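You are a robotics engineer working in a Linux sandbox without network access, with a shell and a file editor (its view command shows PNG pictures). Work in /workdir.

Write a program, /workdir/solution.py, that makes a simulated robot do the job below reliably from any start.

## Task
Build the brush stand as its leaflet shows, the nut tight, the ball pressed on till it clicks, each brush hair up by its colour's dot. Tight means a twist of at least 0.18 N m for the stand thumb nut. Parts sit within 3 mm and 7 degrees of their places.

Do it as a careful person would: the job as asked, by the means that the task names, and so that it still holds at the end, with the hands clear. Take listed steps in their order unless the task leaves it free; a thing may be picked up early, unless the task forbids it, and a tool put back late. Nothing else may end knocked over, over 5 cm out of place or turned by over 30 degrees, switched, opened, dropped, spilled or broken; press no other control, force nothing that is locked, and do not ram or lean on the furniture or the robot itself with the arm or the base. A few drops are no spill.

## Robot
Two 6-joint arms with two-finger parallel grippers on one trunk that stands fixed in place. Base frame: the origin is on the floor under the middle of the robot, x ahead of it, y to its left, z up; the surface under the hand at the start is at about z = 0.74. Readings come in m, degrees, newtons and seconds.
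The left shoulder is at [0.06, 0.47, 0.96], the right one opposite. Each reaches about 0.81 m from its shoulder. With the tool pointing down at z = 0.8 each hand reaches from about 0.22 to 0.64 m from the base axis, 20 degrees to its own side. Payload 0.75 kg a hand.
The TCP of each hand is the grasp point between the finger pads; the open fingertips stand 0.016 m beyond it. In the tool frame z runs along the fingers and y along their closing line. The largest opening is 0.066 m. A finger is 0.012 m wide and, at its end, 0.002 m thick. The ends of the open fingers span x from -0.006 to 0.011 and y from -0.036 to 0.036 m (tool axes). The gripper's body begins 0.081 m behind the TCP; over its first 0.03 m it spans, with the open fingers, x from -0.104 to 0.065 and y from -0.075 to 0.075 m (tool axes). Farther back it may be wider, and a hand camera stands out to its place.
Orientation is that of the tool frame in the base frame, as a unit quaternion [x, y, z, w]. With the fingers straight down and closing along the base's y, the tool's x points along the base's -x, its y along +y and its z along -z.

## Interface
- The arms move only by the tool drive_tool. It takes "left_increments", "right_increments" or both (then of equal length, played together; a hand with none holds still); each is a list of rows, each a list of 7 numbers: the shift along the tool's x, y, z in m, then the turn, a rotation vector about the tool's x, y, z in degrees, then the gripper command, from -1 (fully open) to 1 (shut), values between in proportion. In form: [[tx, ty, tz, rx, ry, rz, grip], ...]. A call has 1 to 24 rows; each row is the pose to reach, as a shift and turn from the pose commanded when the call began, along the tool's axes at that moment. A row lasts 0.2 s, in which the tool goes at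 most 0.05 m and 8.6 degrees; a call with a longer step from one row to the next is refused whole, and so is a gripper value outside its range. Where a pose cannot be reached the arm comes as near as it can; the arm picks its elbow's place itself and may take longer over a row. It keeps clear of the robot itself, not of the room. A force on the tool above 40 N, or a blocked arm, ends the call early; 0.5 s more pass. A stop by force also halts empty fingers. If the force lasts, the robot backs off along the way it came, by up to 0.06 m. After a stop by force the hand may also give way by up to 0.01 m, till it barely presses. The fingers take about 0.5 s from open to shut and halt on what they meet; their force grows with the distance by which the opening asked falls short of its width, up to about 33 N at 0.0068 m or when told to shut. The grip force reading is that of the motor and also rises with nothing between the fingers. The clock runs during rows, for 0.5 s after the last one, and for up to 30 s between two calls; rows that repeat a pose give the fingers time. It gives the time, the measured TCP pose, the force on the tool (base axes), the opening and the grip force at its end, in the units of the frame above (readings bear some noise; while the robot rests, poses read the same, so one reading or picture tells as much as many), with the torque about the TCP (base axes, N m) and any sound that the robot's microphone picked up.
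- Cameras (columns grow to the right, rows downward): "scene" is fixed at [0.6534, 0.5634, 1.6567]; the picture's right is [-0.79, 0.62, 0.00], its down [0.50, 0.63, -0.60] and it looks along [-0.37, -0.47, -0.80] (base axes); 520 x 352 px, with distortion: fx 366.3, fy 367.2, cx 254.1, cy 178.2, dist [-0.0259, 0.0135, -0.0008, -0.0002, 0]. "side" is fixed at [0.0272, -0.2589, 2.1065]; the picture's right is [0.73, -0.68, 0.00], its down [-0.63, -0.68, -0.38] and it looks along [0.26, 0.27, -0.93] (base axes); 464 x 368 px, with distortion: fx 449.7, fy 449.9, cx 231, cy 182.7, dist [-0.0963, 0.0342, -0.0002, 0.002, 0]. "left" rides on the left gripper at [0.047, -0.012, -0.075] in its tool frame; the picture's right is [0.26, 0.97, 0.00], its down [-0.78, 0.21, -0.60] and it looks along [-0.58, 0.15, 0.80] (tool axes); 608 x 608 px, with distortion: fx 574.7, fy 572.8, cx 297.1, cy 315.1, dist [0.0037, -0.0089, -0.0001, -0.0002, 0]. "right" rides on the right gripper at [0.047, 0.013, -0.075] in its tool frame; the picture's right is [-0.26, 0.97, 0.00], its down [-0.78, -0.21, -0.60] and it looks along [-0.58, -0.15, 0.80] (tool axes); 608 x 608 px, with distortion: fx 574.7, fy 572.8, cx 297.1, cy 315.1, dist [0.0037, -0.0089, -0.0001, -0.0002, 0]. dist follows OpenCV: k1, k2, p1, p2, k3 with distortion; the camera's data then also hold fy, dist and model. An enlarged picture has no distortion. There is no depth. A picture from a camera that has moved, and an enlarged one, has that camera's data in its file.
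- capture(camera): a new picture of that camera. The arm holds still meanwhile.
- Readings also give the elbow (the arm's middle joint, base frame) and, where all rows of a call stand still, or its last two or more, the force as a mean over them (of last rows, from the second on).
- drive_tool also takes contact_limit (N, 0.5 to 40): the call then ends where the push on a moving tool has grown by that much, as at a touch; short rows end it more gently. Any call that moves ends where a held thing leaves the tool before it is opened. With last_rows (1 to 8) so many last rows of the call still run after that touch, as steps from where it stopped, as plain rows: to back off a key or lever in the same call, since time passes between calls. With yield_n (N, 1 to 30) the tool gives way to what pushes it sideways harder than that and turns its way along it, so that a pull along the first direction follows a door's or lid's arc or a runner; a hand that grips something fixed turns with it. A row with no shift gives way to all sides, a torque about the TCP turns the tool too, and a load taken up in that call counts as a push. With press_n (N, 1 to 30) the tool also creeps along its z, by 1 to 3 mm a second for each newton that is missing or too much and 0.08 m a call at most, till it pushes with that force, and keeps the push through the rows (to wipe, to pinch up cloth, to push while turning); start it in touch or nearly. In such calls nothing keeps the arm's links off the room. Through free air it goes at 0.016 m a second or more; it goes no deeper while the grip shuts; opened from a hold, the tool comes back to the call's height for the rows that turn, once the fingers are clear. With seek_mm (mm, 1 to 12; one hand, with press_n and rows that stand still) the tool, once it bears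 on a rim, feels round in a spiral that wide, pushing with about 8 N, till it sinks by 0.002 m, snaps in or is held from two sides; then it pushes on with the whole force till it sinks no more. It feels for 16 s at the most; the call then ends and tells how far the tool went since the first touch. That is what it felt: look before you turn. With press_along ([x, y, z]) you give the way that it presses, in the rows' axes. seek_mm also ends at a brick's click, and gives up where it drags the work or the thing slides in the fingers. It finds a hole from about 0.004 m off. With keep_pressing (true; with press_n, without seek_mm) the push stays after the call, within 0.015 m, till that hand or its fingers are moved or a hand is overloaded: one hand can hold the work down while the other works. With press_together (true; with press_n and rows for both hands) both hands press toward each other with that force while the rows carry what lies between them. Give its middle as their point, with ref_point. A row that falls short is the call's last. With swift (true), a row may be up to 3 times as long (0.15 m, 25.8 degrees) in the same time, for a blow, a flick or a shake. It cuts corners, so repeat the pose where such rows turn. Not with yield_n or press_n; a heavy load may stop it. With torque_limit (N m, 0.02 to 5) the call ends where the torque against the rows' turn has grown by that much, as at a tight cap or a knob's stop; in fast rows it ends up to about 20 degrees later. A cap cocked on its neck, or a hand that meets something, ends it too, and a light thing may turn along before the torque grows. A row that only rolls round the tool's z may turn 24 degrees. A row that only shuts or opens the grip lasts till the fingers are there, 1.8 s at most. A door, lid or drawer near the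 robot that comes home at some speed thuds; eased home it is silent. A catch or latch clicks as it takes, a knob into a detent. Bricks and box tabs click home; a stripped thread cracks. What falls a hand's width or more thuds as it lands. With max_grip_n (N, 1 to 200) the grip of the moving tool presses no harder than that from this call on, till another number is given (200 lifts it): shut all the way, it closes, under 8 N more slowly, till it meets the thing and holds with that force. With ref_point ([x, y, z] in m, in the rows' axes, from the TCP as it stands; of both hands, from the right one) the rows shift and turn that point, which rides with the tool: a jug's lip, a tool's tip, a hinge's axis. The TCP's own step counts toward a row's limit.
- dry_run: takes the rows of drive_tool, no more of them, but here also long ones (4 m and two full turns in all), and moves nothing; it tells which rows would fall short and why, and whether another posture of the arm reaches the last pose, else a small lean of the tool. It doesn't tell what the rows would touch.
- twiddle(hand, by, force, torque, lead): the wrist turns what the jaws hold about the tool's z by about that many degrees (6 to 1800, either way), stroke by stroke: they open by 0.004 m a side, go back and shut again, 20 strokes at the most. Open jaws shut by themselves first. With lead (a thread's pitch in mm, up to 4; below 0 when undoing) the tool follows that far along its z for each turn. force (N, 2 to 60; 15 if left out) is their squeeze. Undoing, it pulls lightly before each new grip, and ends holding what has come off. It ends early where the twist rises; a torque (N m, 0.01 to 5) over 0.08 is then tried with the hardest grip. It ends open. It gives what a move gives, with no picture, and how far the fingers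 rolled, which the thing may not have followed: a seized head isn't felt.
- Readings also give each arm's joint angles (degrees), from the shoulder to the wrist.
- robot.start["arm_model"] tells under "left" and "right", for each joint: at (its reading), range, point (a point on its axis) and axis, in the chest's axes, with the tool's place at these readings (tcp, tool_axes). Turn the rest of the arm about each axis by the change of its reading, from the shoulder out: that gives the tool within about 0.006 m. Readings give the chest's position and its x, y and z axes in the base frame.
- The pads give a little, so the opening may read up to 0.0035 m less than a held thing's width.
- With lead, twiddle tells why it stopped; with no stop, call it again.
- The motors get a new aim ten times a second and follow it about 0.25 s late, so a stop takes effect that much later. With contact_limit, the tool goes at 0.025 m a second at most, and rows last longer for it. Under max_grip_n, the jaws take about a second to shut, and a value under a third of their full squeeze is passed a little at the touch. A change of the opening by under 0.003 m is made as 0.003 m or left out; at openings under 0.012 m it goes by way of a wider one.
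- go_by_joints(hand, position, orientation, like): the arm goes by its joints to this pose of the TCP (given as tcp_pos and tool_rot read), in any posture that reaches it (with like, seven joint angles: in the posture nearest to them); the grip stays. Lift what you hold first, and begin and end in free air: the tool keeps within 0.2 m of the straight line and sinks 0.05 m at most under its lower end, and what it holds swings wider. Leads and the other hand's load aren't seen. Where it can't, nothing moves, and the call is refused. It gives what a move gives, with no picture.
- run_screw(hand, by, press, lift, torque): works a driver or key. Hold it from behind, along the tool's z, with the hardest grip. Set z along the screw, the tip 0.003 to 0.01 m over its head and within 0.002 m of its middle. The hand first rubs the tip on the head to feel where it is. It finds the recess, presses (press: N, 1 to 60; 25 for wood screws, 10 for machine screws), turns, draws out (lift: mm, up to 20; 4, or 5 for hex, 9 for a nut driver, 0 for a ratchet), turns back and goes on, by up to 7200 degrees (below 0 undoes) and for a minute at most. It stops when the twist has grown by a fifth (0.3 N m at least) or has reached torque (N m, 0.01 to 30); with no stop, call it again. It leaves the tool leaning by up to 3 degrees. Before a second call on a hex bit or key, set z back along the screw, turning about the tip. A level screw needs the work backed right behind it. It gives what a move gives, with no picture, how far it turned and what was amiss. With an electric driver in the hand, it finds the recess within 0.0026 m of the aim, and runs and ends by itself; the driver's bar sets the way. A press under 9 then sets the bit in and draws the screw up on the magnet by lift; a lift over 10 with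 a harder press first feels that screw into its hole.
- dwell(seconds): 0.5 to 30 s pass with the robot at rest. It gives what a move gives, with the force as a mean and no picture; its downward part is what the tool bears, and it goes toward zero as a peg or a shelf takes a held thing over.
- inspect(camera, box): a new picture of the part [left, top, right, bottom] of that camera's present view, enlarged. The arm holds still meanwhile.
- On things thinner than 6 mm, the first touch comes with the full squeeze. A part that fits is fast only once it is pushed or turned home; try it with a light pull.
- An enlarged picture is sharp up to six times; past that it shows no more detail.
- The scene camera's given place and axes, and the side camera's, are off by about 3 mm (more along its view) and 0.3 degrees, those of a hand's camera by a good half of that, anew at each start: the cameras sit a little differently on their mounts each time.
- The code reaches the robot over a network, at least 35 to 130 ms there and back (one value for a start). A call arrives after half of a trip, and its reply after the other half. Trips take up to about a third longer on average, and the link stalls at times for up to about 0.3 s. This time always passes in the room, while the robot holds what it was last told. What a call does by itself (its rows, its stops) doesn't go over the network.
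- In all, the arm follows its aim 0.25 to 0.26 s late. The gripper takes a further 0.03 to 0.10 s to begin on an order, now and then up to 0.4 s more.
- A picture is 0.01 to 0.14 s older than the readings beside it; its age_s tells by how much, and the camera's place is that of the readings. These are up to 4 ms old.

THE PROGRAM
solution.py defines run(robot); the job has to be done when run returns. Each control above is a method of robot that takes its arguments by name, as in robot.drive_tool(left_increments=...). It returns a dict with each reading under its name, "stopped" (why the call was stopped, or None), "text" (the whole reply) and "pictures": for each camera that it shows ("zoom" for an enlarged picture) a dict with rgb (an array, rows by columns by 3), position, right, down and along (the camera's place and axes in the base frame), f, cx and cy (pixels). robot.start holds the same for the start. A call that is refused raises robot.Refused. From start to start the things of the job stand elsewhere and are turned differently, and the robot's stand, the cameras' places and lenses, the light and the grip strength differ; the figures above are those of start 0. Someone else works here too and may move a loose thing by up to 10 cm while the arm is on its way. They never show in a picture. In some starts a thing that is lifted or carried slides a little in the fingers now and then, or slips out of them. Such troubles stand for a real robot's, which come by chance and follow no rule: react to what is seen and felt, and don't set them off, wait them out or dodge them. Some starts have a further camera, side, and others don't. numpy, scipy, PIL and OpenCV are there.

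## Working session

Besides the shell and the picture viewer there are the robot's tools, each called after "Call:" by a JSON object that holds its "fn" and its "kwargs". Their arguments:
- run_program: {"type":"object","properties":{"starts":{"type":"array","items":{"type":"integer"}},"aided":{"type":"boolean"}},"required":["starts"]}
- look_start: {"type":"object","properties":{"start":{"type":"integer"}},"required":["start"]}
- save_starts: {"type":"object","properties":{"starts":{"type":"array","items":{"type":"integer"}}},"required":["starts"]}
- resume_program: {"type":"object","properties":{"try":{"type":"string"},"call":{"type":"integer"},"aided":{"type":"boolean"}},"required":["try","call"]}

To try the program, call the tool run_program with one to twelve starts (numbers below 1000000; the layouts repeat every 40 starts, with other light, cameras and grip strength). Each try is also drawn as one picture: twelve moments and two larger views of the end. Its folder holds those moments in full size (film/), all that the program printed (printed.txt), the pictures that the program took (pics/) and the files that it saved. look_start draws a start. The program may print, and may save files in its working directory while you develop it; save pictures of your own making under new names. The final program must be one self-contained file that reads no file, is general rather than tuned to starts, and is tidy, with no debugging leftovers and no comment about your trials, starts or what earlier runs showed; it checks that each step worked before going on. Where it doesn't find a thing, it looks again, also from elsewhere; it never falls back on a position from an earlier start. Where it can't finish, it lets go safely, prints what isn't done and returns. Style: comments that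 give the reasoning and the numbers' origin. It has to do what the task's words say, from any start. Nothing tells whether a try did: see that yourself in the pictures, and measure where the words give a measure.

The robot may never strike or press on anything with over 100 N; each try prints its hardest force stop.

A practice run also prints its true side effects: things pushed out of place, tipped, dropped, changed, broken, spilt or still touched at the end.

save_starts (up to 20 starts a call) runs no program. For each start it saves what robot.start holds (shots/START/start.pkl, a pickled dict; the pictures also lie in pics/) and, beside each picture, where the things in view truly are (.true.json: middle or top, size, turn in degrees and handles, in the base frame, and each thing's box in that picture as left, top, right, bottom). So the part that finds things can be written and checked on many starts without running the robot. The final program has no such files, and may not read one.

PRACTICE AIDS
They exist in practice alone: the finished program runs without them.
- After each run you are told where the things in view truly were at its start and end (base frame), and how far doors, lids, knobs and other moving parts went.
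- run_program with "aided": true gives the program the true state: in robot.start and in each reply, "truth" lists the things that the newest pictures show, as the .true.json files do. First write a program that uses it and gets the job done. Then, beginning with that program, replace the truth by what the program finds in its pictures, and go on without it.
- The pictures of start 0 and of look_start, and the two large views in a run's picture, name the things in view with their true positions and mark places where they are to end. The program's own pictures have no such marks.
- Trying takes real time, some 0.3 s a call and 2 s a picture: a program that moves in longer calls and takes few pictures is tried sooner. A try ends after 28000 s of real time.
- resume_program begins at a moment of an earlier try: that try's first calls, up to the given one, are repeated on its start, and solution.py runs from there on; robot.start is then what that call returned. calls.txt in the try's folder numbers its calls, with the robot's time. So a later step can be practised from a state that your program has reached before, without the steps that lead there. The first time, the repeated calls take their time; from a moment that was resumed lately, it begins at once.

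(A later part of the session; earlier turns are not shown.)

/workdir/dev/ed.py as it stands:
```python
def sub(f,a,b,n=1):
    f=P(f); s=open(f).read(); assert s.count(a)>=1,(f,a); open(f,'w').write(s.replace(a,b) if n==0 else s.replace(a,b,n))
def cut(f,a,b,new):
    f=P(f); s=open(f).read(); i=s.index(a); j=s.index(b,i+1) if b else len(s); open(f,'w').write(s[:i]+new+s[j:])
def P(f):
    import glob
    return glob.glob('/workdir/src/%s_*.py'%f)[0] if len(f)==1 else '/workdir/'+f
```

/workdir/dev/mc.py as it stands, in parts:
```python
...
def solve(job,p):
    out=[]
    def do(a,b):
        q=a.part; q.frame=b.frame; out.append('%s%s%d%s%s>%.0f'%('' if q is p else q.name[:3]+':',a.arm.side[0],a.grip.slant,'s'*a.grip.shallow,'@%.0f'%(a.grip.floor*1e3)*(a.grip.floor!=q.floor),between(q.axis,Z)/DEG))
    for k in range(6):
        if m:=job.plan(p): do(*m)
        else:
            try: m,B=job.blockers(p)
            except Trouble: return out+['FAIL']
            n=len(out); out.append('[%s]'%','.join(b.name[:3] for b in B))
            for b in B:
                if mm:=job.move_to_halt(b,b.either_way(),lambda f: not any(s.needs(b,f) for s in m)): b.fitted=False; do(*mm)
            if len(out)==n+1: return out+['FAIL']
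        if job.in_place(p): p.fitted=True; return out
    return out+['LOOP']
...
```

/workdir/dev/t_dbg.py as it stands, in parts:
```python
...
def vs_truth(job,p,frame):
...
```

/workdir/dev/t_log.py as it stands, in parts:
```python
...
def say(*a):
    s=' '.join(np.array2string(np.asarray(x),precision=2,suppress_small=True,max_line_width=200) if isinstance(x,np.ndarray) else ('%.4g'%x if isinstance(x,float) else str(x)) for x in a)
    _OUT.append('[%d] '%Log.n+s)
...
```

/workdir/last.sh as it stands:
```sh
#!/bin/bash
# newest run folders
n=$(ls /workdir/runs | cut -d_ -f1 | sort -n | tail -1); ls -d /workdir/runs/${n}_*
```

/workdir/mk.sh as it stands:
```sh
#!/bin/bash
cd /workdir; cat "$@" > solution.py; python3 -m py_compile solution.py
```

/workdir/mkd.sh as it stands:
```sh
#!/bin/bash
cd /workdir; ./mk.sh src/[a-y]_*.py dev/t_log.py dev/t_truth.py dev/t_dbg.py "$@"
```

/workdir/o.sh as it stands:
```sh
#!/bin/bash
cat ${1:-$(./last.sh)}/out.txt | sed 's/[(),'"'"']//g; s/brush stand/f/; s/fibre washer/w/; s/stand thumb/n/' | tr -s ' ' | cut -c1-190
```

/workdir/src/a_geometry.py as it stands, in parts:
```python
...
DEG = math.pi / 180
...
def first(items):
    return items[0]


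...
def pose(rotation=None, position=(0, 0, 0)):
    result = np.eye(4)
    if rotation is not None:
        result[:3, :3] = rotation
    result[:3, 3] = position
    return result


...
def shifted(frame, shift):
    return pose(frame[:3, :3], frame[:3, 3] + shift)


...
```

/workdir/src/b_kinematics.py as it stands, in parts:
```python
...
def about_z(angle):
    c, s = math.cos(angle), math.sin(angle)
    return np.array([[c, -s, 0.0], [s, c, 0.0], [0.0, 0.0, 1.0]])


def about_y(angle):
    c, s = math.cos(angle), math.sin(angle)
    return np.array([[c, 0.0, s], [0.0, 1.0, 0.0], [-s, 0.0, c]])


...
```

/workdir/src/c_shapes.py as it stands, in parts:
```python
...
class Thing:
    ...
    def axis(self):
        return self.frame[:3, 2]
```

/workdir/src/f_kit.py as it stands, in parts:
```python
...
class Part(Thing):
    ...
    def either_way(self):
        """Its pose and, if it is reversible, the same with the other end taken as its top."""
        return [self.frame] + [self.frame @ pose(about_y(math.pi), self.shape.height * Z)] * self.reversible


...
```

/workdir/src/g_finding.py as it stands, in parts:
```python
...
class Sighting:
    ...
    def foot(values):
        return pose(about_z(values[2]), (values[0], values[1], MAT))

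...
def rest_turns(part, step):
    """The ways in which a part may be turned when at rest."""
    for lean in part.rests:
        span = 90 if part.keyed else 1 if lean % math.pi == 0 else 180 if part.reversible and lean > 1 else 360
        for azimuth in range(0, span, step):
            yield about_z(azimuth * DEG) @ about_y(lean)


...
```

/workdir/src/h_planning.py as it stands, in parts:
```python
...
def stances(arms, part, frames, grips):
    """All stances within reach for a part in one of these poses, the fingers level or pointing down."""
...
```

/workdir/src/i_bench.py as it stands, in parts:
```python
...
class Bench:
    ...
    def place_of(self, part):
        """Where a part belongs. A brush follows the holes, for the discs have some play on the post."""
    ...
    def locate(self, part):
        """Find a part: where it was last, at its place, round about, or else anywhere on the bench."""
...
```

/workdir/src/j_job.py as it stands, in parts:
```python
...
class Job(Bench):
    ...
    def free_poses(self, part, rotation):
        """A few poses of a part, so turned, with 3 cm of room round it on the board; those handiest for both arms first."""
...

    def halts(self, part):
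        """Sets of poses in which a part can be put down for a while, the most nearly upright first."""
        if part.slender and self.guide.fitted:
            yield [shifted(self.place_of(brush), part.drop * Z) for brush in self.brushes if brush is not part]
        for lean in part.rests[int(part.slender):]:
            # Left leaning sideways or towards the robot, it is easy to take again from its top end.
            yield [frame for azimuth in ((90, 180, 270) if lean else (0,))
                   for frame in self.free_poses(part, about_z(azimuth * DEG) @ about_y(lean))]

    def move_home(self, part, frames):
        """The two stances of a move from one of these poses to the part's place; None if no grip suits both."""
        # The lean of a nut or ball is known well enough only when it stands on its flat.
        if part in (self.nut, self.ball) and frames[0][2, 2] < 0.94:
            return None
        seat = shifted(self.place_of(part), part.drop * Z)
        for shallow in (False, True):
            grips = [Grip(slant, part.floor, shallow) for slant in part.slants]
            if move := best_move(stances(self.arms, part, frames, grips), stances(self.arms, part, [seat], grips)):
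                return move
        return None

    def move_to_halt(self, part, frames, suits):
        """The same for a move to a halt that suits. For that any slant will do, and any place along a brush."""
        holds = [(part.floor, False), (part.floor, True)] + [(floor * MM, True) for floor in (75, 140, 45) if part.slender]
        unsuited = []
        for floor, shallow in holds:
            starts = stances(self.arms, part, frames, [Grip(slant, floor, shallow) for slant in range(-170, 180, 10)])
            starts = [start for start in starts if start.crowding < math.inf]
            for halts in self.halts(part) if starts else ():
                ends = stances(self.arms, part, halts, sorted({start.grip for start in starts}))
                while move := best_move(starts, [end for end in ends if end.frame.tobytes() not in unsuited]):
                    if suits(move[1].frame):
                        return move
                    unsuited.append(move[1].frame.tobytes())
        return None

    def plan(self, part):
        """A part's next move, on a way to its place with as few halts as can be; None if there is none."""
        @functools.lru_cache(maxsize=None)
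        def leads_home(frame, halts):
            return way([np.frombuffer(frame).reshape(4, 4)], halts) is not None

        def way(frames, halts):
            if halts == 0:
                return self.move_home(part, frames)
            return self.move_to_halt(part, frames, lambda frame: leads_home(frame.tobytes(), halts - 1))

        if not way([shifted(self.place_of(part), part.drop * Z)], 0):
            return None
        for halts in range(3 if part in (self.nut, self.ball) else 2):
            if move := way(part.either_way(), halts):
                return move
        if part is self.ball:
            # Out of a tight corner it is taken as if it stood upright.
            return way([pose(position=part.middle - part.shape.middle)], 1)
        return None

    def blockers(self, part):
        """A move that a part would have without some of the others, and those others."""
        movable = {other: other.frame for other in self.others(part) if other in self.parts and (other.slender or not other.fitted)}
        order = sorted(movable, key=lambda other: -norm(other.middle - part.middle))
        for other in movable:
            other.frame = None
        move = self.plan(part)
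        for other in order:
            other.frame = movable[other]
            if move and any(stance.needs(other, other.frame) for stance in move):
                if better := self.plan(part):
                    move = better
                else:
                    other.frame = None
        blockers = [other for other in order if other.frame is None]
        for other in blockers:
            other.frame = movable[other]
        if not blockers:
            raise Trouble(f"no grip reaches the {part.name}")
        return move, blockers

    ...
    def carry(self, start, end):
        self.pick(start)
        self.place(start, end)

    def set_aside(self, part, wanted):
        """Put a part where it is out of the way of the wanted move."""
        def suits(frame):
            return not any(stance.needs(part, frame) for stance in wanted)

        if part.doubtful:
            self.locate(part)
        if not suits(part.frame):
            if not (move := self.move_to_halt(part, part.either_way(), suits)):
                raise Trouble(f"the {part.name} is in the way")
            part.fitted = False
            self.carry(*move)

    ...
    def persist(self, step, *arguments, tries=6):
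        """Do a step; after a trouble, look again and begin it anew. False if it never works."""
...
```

```bash
cd /workdir && cat > /tmp/e1.py <<'EOF'
from ed import *
sub('j','''    def halts(self, part):
        """Sets of poses in which a part can be put down for a while, the most nearly upright first."""
        if part.slender and self.guide.fitted:
            yield [shifted(self.place_of(brush), part.drop * Z) for brush in self.brushes if brush is not part]
        for lean in part.rests[int(part.slender):]:
            # Left leaning sideways or towards the robot, it is easy to take again from its top end.
            yield [frame for azimuth in ((90, 180, 270) if lean else (0,))
                   for frame in self.free_poses(part, about_z(azimuth * DEG) @ about_y(lean))]
''','''    def halts(self, part, lean):
        """Poses with this lean in which a part can be put down for a while."""
        if part.slender and not lean:
            return [shifted(self.place_of(brush), part.drop * Z) for brush in self.brushes if self.guide.fitted and brush is not part]
        # Left leaning sideways or towards the robot, it is easy to take again from its top end.
        return [frame for azimuth in ((90, 180, 270) if lean else (0,))
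                for frame in self.free_poses(part, about_z(azimuth * DEG) @ about_y(lean))]
''')
sub('j','''        # The lean of a nut or ball is known well enough only when it stands on its flat.
        if part in (self.nut, self.ball) and frames[0][2, 2] < 0.94:
            return None
''','')
sub('j','def move_to_halt(self, part, frames, suits):','def move_to_halt(self, part, frames, leans, suits):')
sub('j','''            for halts in self.halts(part) if starts else ():
                ends = stances(self.arms, part, halts, sorted''','''            for lean in leans if starts else ():
                ends = stances(self.arms, part, self.halts(part, lean), sorted''')
cut('j','    def plan(self','    def blockers','''    def plan(self, part):
        """A part's next move, on a way to its place with as few halts as can be; None if there is none."""
        def by_one_halt(frames):
            return self.move_to_halt(part, frames, part.rests if part.slender else [0], lambda frame: self.move_home(part, [frame]))

        if not self.move_home(part, [shifted(self.place_of(part), part.drop * Z)]):
            return None
        frames = part.either_way()
        if part not in (self.nut, self.ball):
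            return self.move_home(part, frames) or by_one_halt(frames)
        # The lean of a nut or ball is known well enough only when it stands on its flat.
        move = (part.axis[2] > 0.94 and self.move_home(part, frames) or by_one_halt(frames)
                or self.move_to_halt(part, frames, part.rests[1:], lambda frame: by_one_halt([frame])))
        if move is None and part is self.ball:
            # Out of a tight corner it is taken in any way, whatever its lean.
            return by_one_halt([pose(rotation, part.middle) @ pose(position=-part.shape.middle) for rotation in rest_turns(part, 100)])
        return move

''')
sub('j','self.move_to_halt(part, part.either_way(), suits)','self.move_to_halt(part, part.either_way(), part.rests, suits)')
sub('dev/mc.py','b.either_way(),','b.either_way(),b.rests,')
EOF
./py /tmp/e1.py
cat > dev/t14.py <<'EOF'
def main(robot):
    """survey, then stand the ball upright on the board, whatever its lean"""
    job=Job(robot); job.persist(job.survey,tries=2); b=job.ball
    say([ (p.name[:9],vs_truth(job,p,p.frame).split(']')[-1],((p.middle-job.foot.frame[:3,3])*1e3).round().astype(int).tolist()) for p in (job.stack[1],job.stack[3],b) if p.frame is not None])
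    def step():
        for _ in range(5):
            job.locate(b)
            if b.axis[2]>.94: return
            m=job.plan(b)
            if not m: return
            job.carry(*m)
    job.persist(step,tries=3)
EOF
./mkd.sh dev/t14.py
(timeout 400 ./py dev/mc.py ball 30 > /tmp/o1.txt 2>&1 & (timeout 400 ./py dev/mc.py nut 30; ./py dev/mc.py washer 20;  ./py dev/mc.py sleeve 30) > /tmp/o2.txt 2>&1; wait); cat /tmp/o1.txt /tmp/o2.txt | grep "FAIL\|LOOP\| of \|\[[a-z]\| [2-9][0-9]s\|Error"
```

```text
34 ball [ 85 -54] lean 49 az -52 FAIL 21s
ball 29 of 30
39 thumb  [-164  260] lean 180 az -77 FAIL 5s
34 thumb  [ 85 -54] lean 0 az 0 FAIL 5s
26 thumb  [113  86] lean 180 az 3 FAIL 1s
13 thumb  [-59 145] lean 180 az -118 FAIL 5s
18 thumb  [ 94 293] lean 180 az 88 FAIL 4s
27 thumb  [-140  266] lean 180 az -63 FAIL 5s
6 thumb  [ 69 148] lean 180 az -112 FAIL 3s
25 thumb  [-173  217] lean 180 az 141 FAIL 5s
nut 22 of 30
washer 20 of 20
30 long s [-214   97] lean 90 az 103 FAIL 16s
sleeve 29 of 30
```

Call:
{"fn": "run_program", "kwargs": {"starts": [42,47,50,13,18,24], "aided": true}}

```text
start 42: the program ran to its end; ended at 471 s after 225 calls; force stops 0; side effects: none; picture: runs/040_start42/film.png
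truly, at the start (base frame, m): brush stand foot middle [0.471, 0.104, 0.825], turned -90.0 degrees; drip dish middle [0.349, 0.284, 0.76], turned 127.0 degrees; short sleeve middle [0.494, 0.26, 0.759], turned 7.0 degrees; socket disc middle [0.431, 0.467, 0.763], turned -73.0 degrees; long sleeve middle [0.246, 0.091, 0.751], turned 88.0 degrees; guide disc middle [0.578, 0.354, 0.761], turned 175.0 degrees; fibre washer middle [0.332, 0.15, 0.761], turned -90.0 degrees; red-handled brush middle [0.472, -0.124, 0.847], turned -90.0 degrees; orange-handled brush middle [0.381, -0.18, 0.847], turned -90.0 degrees; yellow-handled brush middle [0.468, -0.235, 0.847], turned -90.0 degrees; green-handled brush middle [0.382, -0.068, 0.847], turned -90.0 degrees; blue-handled brush middle [0.381, -0.232, 0.847], turned -90.0 degrees; purple-handled brush middle [0.472, -0.069, 0.847], turned -90.0 degrees; black-handled brush middle [0.381, -0.124, 0.847], turned -90.0 degrees; white-handled brush middle [0.469, -0.179, 0.847], turned -90.0 degrees; stand thumb nut middle [0.331, 0.085, 0.759], turned -90.0 degrees
truly, at the end (base frame, m): brush stand foot middle [0.471, 0.104, 0.825], turned -90.0 degrees; drip dish middle [0.349, 0.284, 0.76], turned 127.0 degrees; short sleeve middle [0.494, 0.26, 0.759], turned 7.0 degrees; socket disc middle [0.431, 0.467, 0.763], turned -73.0 degrees; long sleeve middle [0.246, 0.091, 0.751], turned 88.0 degrees; guide disc middle [0.578, 0.354, 0.761], turned 175.0 degrees; fibre washer middle [0.332, 0.15, 0.761], turned -90.0 degrees; red-handled brush middle [0.472, -0.124, 0.847], turned -90.0 degrees; orange-handled brush middle [0.381, -0.18, 0.847], turned -90.0 degrees; yellow-handled brush middle [0.469, -0.235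, 0.847], turned -90.0 degrees; green-handled brush middle [0.382, -0.068, 0.847], turned -90.0 degrees; blue-handled brush middle [0.381, -0.232, 0.847], turned -90.0 degrees; purple-handled brush middle [0.471, -0.07, 0.847], turned -91.0 degrees; black-handled brush middle [0.381, -0.124, 0.847], turned -90.0 degrees; white-handled brush middle [0.469, -0.179, 0.847], turned -90.0 degrees; stand thumb nut middle [0.381, 0.153, 0.759], turned -91.0 degrees

start 47: the program ran to its end; ended at 206 s after 109 calls; force stops 2, the hardest at 49 N; side effects: stand brush green is still touched; picture: runs/040_start47/film.png
truly, at the start (base frame, m): brush stand foot middle [0.518, -0.007, 0.825], turned -90.0 degrees; drip dish middle [0.414, 0.169, 0.76], turned -90.0 degrees; short sleeve middle [0.608, -0.179, 0.759], turned 154.0 degrees; socket disc middle [0.349, 0.329, 0.763], turned 97.0 degrees; long sleeve middle [0.674, -0.115, 0.752], turned 93.0 degrees; guide disc middle [0.599, 0.308, 0.761], turned 59.0 degrees; fibre washer middle [0.378, 0.039, 0.761], turned -90.0 degrees; red-handled brush middle [0.518, -0.236, 0.847], turned -90.0 degrees; orange-handled brush middle [0.428, -0.292, 0.847], turned -91.0 degrees; yellow-handled brush middle [0.515, -0.347, 0.847], turned -90.0 degrees; green-handled brush middle [0.429, -0.179, 0.847], turned -91.0 degrees; blue-handled brush middle [0.427, -0.343, 0.847], turned -90.0 degrees; purple-handled brush middle [0.519, -0.18, 0.847], turned -90.0 degrees; black-handled brush middle [0.428, -0.235, 0.847], turned -90.0 degrees; white-handled brush middle [0.516, -0.29, 0.847], turned -90.0 degrees; stand thumb nut middle [0.378, -0.026, 0.759], turned -90.0 degrees
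truly, at the end (base frame, m): brush stand foot middle [0.51, -0.029, 0.825], turned -91.0 degrees; drip dish middle [0.407, 0.147, 0.76], turned -91.0 degrees; short sleeve middle [0.599, -0.201, 0.759], turned 153.0 degrees; socket disc middle [0.343, 0.308, 0.763], turned 96.0 degrees; long sleeve middle [0.674, -0.115, 0.752], turned 93.0 degrees; guide disc middle [0.592, 0.286, 0.761], turned 58.0 degrees; fibre washer middle [0.37, 0.017, 0.761], turned -91.0 degrees; red-handled brush middle [0.506, -0.26, 0.847], turned -91.0 degrees; orange-handled brush middle [0.412, -0.314, 0.847], turned -61.0 degrees; yellow-handled brush middle [0.504, -0.372, 0.847], turned -91.0 degrees; green-handled brush middle [0.42, -0.197, 0.847], turned -107.0 degrees; blue-handled brush middle [0.413, -0.37, 0.847], turned -91.0 degrees; purple-handled brush middle [0.507, -0.204, 0.847], turned -91.0 degrees; black-handled brush middle [0.415, -0.258, 0.847], turned -91.0 degrees; white-handled brush middle [0.505, -0.316, 0.847], turned -91.0 degrees; stand thumb nut middle [0.37, -0.047, 0.759], turned -91.0 degrees

start 50: the program ran to its end; ended at 145 s after 74 calls; force stops 0; side effects: none; picture: runs/040_start50/film.png
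truly, at the start (base frame, m): brush stand foot middle [0.515, 0.004, 0.825], turned -90.0 degrees; drip dish middle [0.411, 0.179, 0.76], turned -90.0 degrees; short sleeve middle [0.549, 0.324, 0.759], turned -60.0 degrees; socket disc middle [0.364, 0.378, 0.763], turned 162.0 degrees; long sleeve middle [0.663, 0.083, 0.751], turned -87.0 degrees; guide disc middle [0.59, 0.23, 0.761], turned 178.0 degrees; fibre washer middle [0.375, 0.049, 0.761], turned -90.0 degrees; red-handled brush middle [0.517, -0.224, 0.847], turned -90.0 degrees; orange-handled brush middle [0.427, -0.281, 0.847], turned -90.0 degrees; yellow-handled brush middle [0.515, -0.335, 0.847], turned -90.0 degrees; green-handled brush middle [0.427, -0.169, 0.847], turned -90.0 degrees; blue-handled brush middle [0.427, -0.333, 0.847], turned -90.0 degrees; purple-handled brush middle [0.517, -0.169, 0.847], turned -90.0 degrees; black-handled brush middle [0.427, -0.225, 0.847], turned -90.0 degrees; white-handled brush middle [0.515, -0.279, 0.847], turned -90.0 degrees; stand thumb nut middle [0.375, -0.016, 0.759], turned -90.0 degrees
truly, at the end (base frame, m): brush stand foot middle [0.515, 0.004, 0.825], turned -90.0 degrees; drip dish middle [0.411, 0.179, 0.76], turned -90.0 degrees; short sleeve middle [0.549, 0.324, 0.759], turned -60.0 degrees; socket disc middle [0.364, 0.378, 0.763], turned 162.0 degrees; long sleeve middle [0.663, 0.083, 0.751], turned -87.0 degrees; guide disc middle [0.59, 0.23, 0.761], turned 178.0 degrees; red-handled brush middle [0.517, -0.224, 0.847], turned -90.0 degrees; orange-handled brush middle [0.427, -0.281, 0.847], turned -90.0 degrees; yellow-handled brush middle [0.515, -0.335, 0.847], turned -90.0 degrees; green-handled brush middle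 [0.427, -0.169, 0.847], turned -90.0 degrees; blue-handled brush middle [0.427, -0.333, 0.847], turned -90.0 degrees; purple-handled brush middle [0.517, -0.169, 0.847], turned -90.0 degrees; black-handled brush middle [0.427, -0.225, 0.847], turned -90.0 degrees; white-handled brush middle [0.515, -0.279, 0.847], turned -90.0 degrees; stand thumb nut middle [0.375, -0.016, 0.759], turned -90.0 degrees; ball knob middle [0.311, 0.114, 0.751], turned -175.0 degrees

start 13: the program ran to its end; ended at 140 s after 73 calls; force stops 0; side effects: none; picture: runs/040_start13/film.png
truly, at the start (base frame, m): brush stand foot middle [0.513, 0.041, 0.825], turned -90.0 degrees; drip dish middle [0.408, 0.216, 0.76], turned -90.0 degrees; short sleeve middle [0.457, 0.299, 0.759], turned 91.0 degrees; socket disc middle [0.366, 0.445, 0.763], turned -35.0 degrees; long sleeve middle [0.366, 0.122, 0.769], turned -12.0 degrees; guide disc middle [0.59, 0.27, 0.761], turned 134.0 degrees; fibre washer middle [0.373, 0.085, 0.761], turned -90.0 degrees; red-handled brush middle [0.516, -0.186, 0.847], turned -90.0 degrees; orange-handled brush middle [0.426, -0.245, 0.847], turned -90.0 degrees; yellow-handled brush middle [0.513, -0.298, 0.847], turned -90.0 degrees; green-handled brush middle [0.425, -0.132, 0.847], turned -90.0 degrees; blue-handled brush middle [0.426, -0.296, 0.847], turned -90.0 degrees; purple-handled brush middle [0.516, -0.132, 0.847], turned -90.0 degrees; black-handled brush middle [0.425, -0.188, 0.847], turned -90.0 degrees; white-handled brush middle [0.514, -0.242, 0.847], turned -90.0 degrees; stand thumb nut middle [0.381, 0.029, 0.759], turned 73.0 degrees
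truly, at the end (base frame, m): brush stand foot middle [0.513, 0.041, 0.825], turned -90.0 degrees; drip dish middle [0.408, 0.216, 0.76], turned -90.0 degrees; short sleeve middle [0.457, 0.299, 0.759], turned 91.0 degrees; socket disc middle [0.366, 0.445, 0.763], turned -35.0 degrees; long sleeve middle [0.366, 0.122, 0.769], turned -12.0 degrees; guide disc middle [0.59, 0.27, 0.761], turned 134.0 degrees; fibre washer middle [0.373, 0.085, 0.761], turned -90.0 degrees; red-handled brush middle [0.516, -0.186, 0.847], turned -90.0 degrees; orange-handled brush middle [0.426, -0.245, 0.847], turned -90.0 degrees; yellow-handled brush middle [0.513, -0.298, 0.847], turned -90.0 degrees; green-handled brush middle [0.425, -0.132, 0.847], turned -90.0 degrees; blue-handled brush middle [0.426, -0.296, 0.847], turned -90.0 degrees; purple-handled brush middle [0.516, -0.132, 0.847], turned -90.0 degrees; black-handled brush middle [0.425, -0.188, 0.847], turned -90.0 degrees; white-handled brush middle [0.514, -0.242, 0.847], turned -90.0 degrees; stand thumb nut middle [0.381, 0.029, 0.759], turned 73.0 degrees

start 18: the program ran to its end; ended at 227 s after 100 calls; force stops 1, the hardest at 48 N; side effects: stand brush blue is still touched; picture: runs/040_start18/film.png
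truly, at the start (base frame, m): brush stand foot middle [0.465, 0.11, 0.825], turned -90.0 degrees; drip dish middle [0.36, 0.285, 0.76], turned -90.0 degrees; short sleeve middle [0.456, -0.004, 0.759], turned -86.0 degrees; socket disc middle [0.335, 0.492, 0.763], turned -126.0 degrees; long sleeve middle [0.584, 0.157, 0.769], turned -61.0 degrees; guide disc middle [0.528, 0.361, 0.761], turned 155.0 degrees; fibre washer middle [0.325, 0.155, 0.761], turned -90.0 degrees; red-handled brush middle [0.467, -0.119, 0.847], turned -90.0 degrees; orange-handled brush middle [0.377, -0.175, 0.847], turned -90.0 degrees; yellow-handled brush middle [0.466, -0.229, 0.847], turned -90.0 degrees; green-handled brush middle [0.377, -0.063, 0.847], turned -90.0 degrees; blue-handled brush middle [0.377, -0.227, 0.847], turned -90.0 degrees; purple-handled brush middle [0.467, -0.063, 0.847], turned -90.0 degrees; black-handled brush middle [0.377, -0.119, 0.847], turned -90.0 degrees; white-handled brush middle [0.465, -0.173, 0.847], turned -90.0 degrees; stand thumb nut middle [0.325, 0.09, 0.759], turned -90.0 degrees
truly, at the end (base frame, m): brush stand foot middle [0.465, 0.11, 0.825], turned -90.0 degrees; drip dish middle [0.36, 0.285, 0.76], turned -90.0 degrees; short sleeve middle [0.456, -0.004, 0.759], turned -86.0 degrees; socket disc middle [0.335, 0.492, 0.763], turned -126.0 degrees; long sleeve middle [0.584, 0.157, 0.769], turned -61.0 degrees; guide disc middle [0.528, 0.361, 0.761], turned 155.0 degrees; fibre washer middle [0.325, 0.155, 0.761], turned -90.0 degrees; red-handled brush middle [0.467, -0.119, 0.847], turned -90.0 degrees; orange-handled brush middle [0.377, -0.175, 0.847], turned -90.0 degrees; yellow-handled brush middle [0.465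, -0.229, 0.847], turned -90.0 degrees; green-handled brush middle [0.377, -0.063, 0.847], turned -90.0 degrees; blue-handled brush middle [0.378, -0.226, 0.847], turned -90.0 degrees; purple-handled brush middle [0.467, -0.063, 0.847], turned -90.0 degrees; black-handled brush middle [0.377, -0.119, 0.847], turned -90.0 degrees; white-handled brush middle [0.465, -0.173, 0.847], turned -90.0 degrees; stand thumb nut middle [0.325, 0.09, 0.759], turned -90.0 degrees
Gave up: stopped in row 22 (right hand): the force on the tool passed its limit at 48 N (the readings are from after the stop); the commanded pose is now the measured one.

start 24: the program ran to its end; ended at 216 s after 115 calls; force stops 3, the hardest at 62 N; side effects: stand brush orange is still touched; picture: runs/040_start24/film.png
truly, at the start (base frame, m): brush stand foot middle [0.465, 0.06, 0.825], turned -90.0 degrees; drip dish middle [0.326, 0.226, 0.76], turned -149.0 degrees; short sleeve middle [0.607, 0.276, 0.747], turned 151.0 degrees; socket disc middle [0.36, 0.375, 0.763], turned -90.0 degrees; long sleeve middle [0.448, 0.388, 0.769], turned -123.0 degrees; guide disc middle [0.509, 0.291, 0.761], turned -10.0 degrees; fibre washer middle [0.325, 0.105, 0.761], turned -90.0 degrees; red-handled brush middle [0.467, -0.167, 0.847], turned -90.0 degrees; orange-handled brush middle [0.377, -0.225, 0.847], turned -90.0 degrees; yellow-handled brush middle [0.465, -0.279, 0.847], turned -90.0 degrees; green-handled brush middle [0.377, -0.113, 0.847], turned -90.0 degrees; blue-handled brush middle [0.377, -0.277, 0.847], turned -90.0 degrees; purple-handled brush middle [0.467, -0.113, 0.847], turned -90.0 degrees; black-handled brush middle [0.377, -0.169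, 0.847], turned -90.0 degrees; white-handled brush middle [0.465, -0.223, 0.847], turned -90.0 degrees; stand thumb nut middle [0.325, 0.04, 0.759], turned -90.0 degrees
truly, at the end (base frame, m): brush stand foot middle [0.465, 0.06, 0.825], turned -90.0 degrees; drip dish middle [0.326, 0.226, 0.76], turned -149.0 degrees; short sleeve middle [0.607, 0.276, 0.747], turned 151.0 degrees; socket disc middle [0.36, 0.375, 0.763], turned -90.0 degrees; long sleeve middle [0.448, 0.388, 0.769], turned -123.0 degrees; guide disc middle [0.509, 0.291, 0.761], turned -10.0 degrees; fibre washer middle [0.325, 0.105, 0.761], turned -90.0 degrees; red-handled brush middle [0.467, -0.167, 0.847], turned -90.0 degrees; orange-handled brush middle [0.38, -0.218, 0.847], turned -85.0 degrees; yellow-handled brush middle [0.465, -0.279, 0.847], turned -90.0 degrees; green-handled brush middle [0.377, -0.113, 0.847], turned -90.0 degrees; blue-handled brush middle [0.373, -0.28, 0.847], turned -105.0 degrees; purple-handled brush middle [0.467, -0.113, 0.847], turned -90.0 degrees; black-handled brush middle [0.377, -0.169, 0.847], turned -90.0 degrees; white-handled brush middle [0.465, -0.223, 0.847], turned -90.0 degrees; stand thumb nut middle [0.325, 0.04, 0.759], turned -90.0 degrees
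Gave up: stopped in row 22 (right hand): the force on the tool passed its limit at 49 N (the readings are from after the stop); the commanded pose is now the measured one.
```

```bash
cd /workdir && for d in $(./last.sh); do echo == $d; ./o.sh $d | grep -v "home_in\|FIND\|survey"; done
```

```text
== /workdir/runs/040_start13
[65] [short sle lean 1/T0 [-55 258 5] long slee lean 0/T0 [-147 82 16] ball [-186 -5 11]]
[73] confirm ball True 0.72 lean 0 at [-186 -5 11] cpu 2
== /workdir/runs/040_start18
[65] [short sle lean 0/T0 [-8 -114 7] long slee lean 0/T0 [119 48 17] ball [-133 -219 8]]
[66] TROUBLE in travel : no free way for the right arm []
[68] DONE recover
[68] TROUBLE in travel : no free way for the right arm []
[70] DONE recover
[97] DONE take_stock
[98] STOPPED drive_tool stopped in row 22 right hand: the force on the tool passed its limit at 48 N the readings are from after the stop; the commanded pose is now the measured one
[98] TROUBLE in travel : stopped in row 22 right hand: the force on the tool passed its limit at 48 N the readings are from after the stop; the commanded pose is now the measured one []
[100] DONE recover
== /workdir/runs/040_start24
[65] [short sle lean 1/T0 [145 216 -7] long slee lean 0/T0 [-15 328 17]]
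[78] STOPPED drive_tool stopped in row 18 right hand: the force on the tool passed its limit at 59 N the readings are from after the stop; the commanded pose is now the measured one
[78] TROUBLE in travel : stopped in row 18 right hand: the force on the tool passed its limit at 59 N the readings are from after the stop; the commanded pose is now the measured one []
[80] DONE recover
[82] STOPPED drive_tool stopped in row 3 right hand: the force on the tool passed its limit at 62 N the readings are from after the stop; the commanded pose is now the measured one
[82] TROUBLE in travel : stopped in row 3 right hand: the force on the tool passed its limit at 62 N the readings are from after the stop; the commanded pose is now the measured one []
[84] DONE recover
[112] DONE take_stock
[113] STOPPED drive_tool stopped in row 22 right hand: the force on the tool passed its limit at 49 N the readings are from after the stop; the commanded pose is now the measured one
[113] TROUBLE in travel : stopped in row 22 right hand: the force on the tool passed its limit at 49 N the readings are from after the stop; the commanded pose is now the measured one []
[115] DONE recover
== /workdir/runs/040_start42
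[67] [short sle lean 1/T0 [20 156 7] long slee lean 92/T90 [-257 27 9] ball [168 32 -2]]
[75] confirm ball True 0.58 lean 49 at [167 32 1] cpu 2
[75] PLAN ball left slant 20 strain 0.6 0.0 crowd 0.0 0.0 HALT [ 0.427 -0.005] lean 0 cpu 1
[79] measure 0.61/90 lean 49 at [167 32 -1] h -145.3
[82] measure 0.63/183 lean 49 at [168 31 -2] h -146.3
[85] picked 23.0 [27.5]
[88] watch 0.46/109 SLID [ 7. 1.1 -8. ] [-0.9 59.9 1.8] lean 58 at [-36 -126 53]
[93] watch 0.44/108 [ 0.7 -0. -1. ] [0. 2.4 1.6] lean 111 at [165 30 30]
[94] STOPPED drive_tool stopped in row 4 left hand: the force on the tool changed by as much as was asked; the commanded pose now lies on the rows line as far along as the tool got
[97] DONE recover
[107] confirm ball False 0.36 lean 76 at [173 41 31] cpu 2
[124] confirm ball True 0.54 lean 49 at [180 80 1] cpu 2
[124] PLAN ball left slant 10 strain 0.3 0.0 crowd 3.0 0.0 HALT [0.366 0.054] lean 0 cpu 7
[128] measure 0.60/90 lean 49 at [180 80 0] h -143.8
[131] measure 0.63/180 lean 49 at [180 80 1] h -143.5
[134] picked 22.7 [26.9]
[137] watch 0.76/63 SLID [ 8.3 -1.3 -2.7] [ 4.2 41.8 -6.9] lean 42 at [-102 -60 39]
[142] watch 0.74/112 SLID [ 2.4 -1.5 -6.6] [ 2.7 35.2 -7.2] lean 125 at [182 79 31]
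[146] DONE recover
[174] DONE take_stock
[181] confirm ball True 0.63 lean 104 at [184 78 0] cpu 2
[181] PLAN ball left slant -50 shallow strain 1.1 0.4 crowd 3.5 2.0 HALT [0.366 0.054] lean 0 cpu 2
[184] measure 0.82/90 lean 104 at [183 78 -1] h -135.1
[187] measure 0.81/180 lean 104 at [184 78 -1] h -135.3
[191] picked 22.1 [26.9]
[194] watch 0.81/54 [ 0. -0.1 1. ] [-0.1 1.4 -1.9] lean 2 at [-101 -60 43]
[197] watch 0.78/49 [-1. -0. -0.7] [ 0.1 -5.3 -0.9] lean 5 at [-101 -59 13]
[200] watch 0.90/49 [ 0.2 0.7 -0.3] [ 0.1 1.7 -0.7] lean 1 at [-103 -60 14]
[202] wiggle
[203] wiggle
[204] wiggle
[205] wiggle
[206] wiggle
[207] wiggle
[207] lower False 7 calls 4.2 [-100.3 -63.8]
[209] watch 0.94/51 [-0.3 0.1 0.8] [-0. -0.7 -0.1] lean 1 at [-103 -61 21]
[212] watch 0.89/49 [ 0.3 0.4 -0.4] [-0.1 -0.9 -1.6] lean 2 at [-101 -60 14]
[213] lower True 1 calls 0.3 [-100.9 -61. ]
[216] measure 0.84/90 lean 2 at [-101 -61 10] h -138.0
[225] confirm ball True 0.68 lean 0 at [-102 -60 12] cpu 2
== /workdir/runs/040_start47
[65] [short sle lean 1/T0 [92 -171 6] long slee lean 92/T90 [158 -106 -2] ball [-92 -132 10]]
[67] STOPPED drive_tool stopped in row 19 right hand: the force on the tool passed its limit at 44 N the readings are from after the stop; the commanded pose is now the measured one
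[67] TROUBLE in travel : stopped in row 19 right hand: the force on the tool passed its limit at 44 N the readings are from after the stop; the commanded pose is now the measured one []
[69] DONE recover
[71] STOPPED drive_tool stopped in row 5 right hand: the force on the tool passed its limit at 49 N the readings are from after the stop; the commanded pose is now the measured one
[71] TROUBLE in travel : stopped in row 5 right hand: the force on the tool passed its limit at 49 N the readings are from after the stop; the commanded pose is now the measured one []
[73] DONE recover
[101] DONE take_stock
[109] confirm ball True 0.54 lean 51 at [-101 -152 10] cpu 2
[109] NO PLAN ball cpu 27
== /workdir/runs/040_start50
[65] [short sle lean 1/T0 [36 320 6] long slee lean 86/T90 [151 77 -4] ball [-202 111 -4]]
[74] confirm ball True 0.70 lean 0 at [-203 112 0] cpu 2
```

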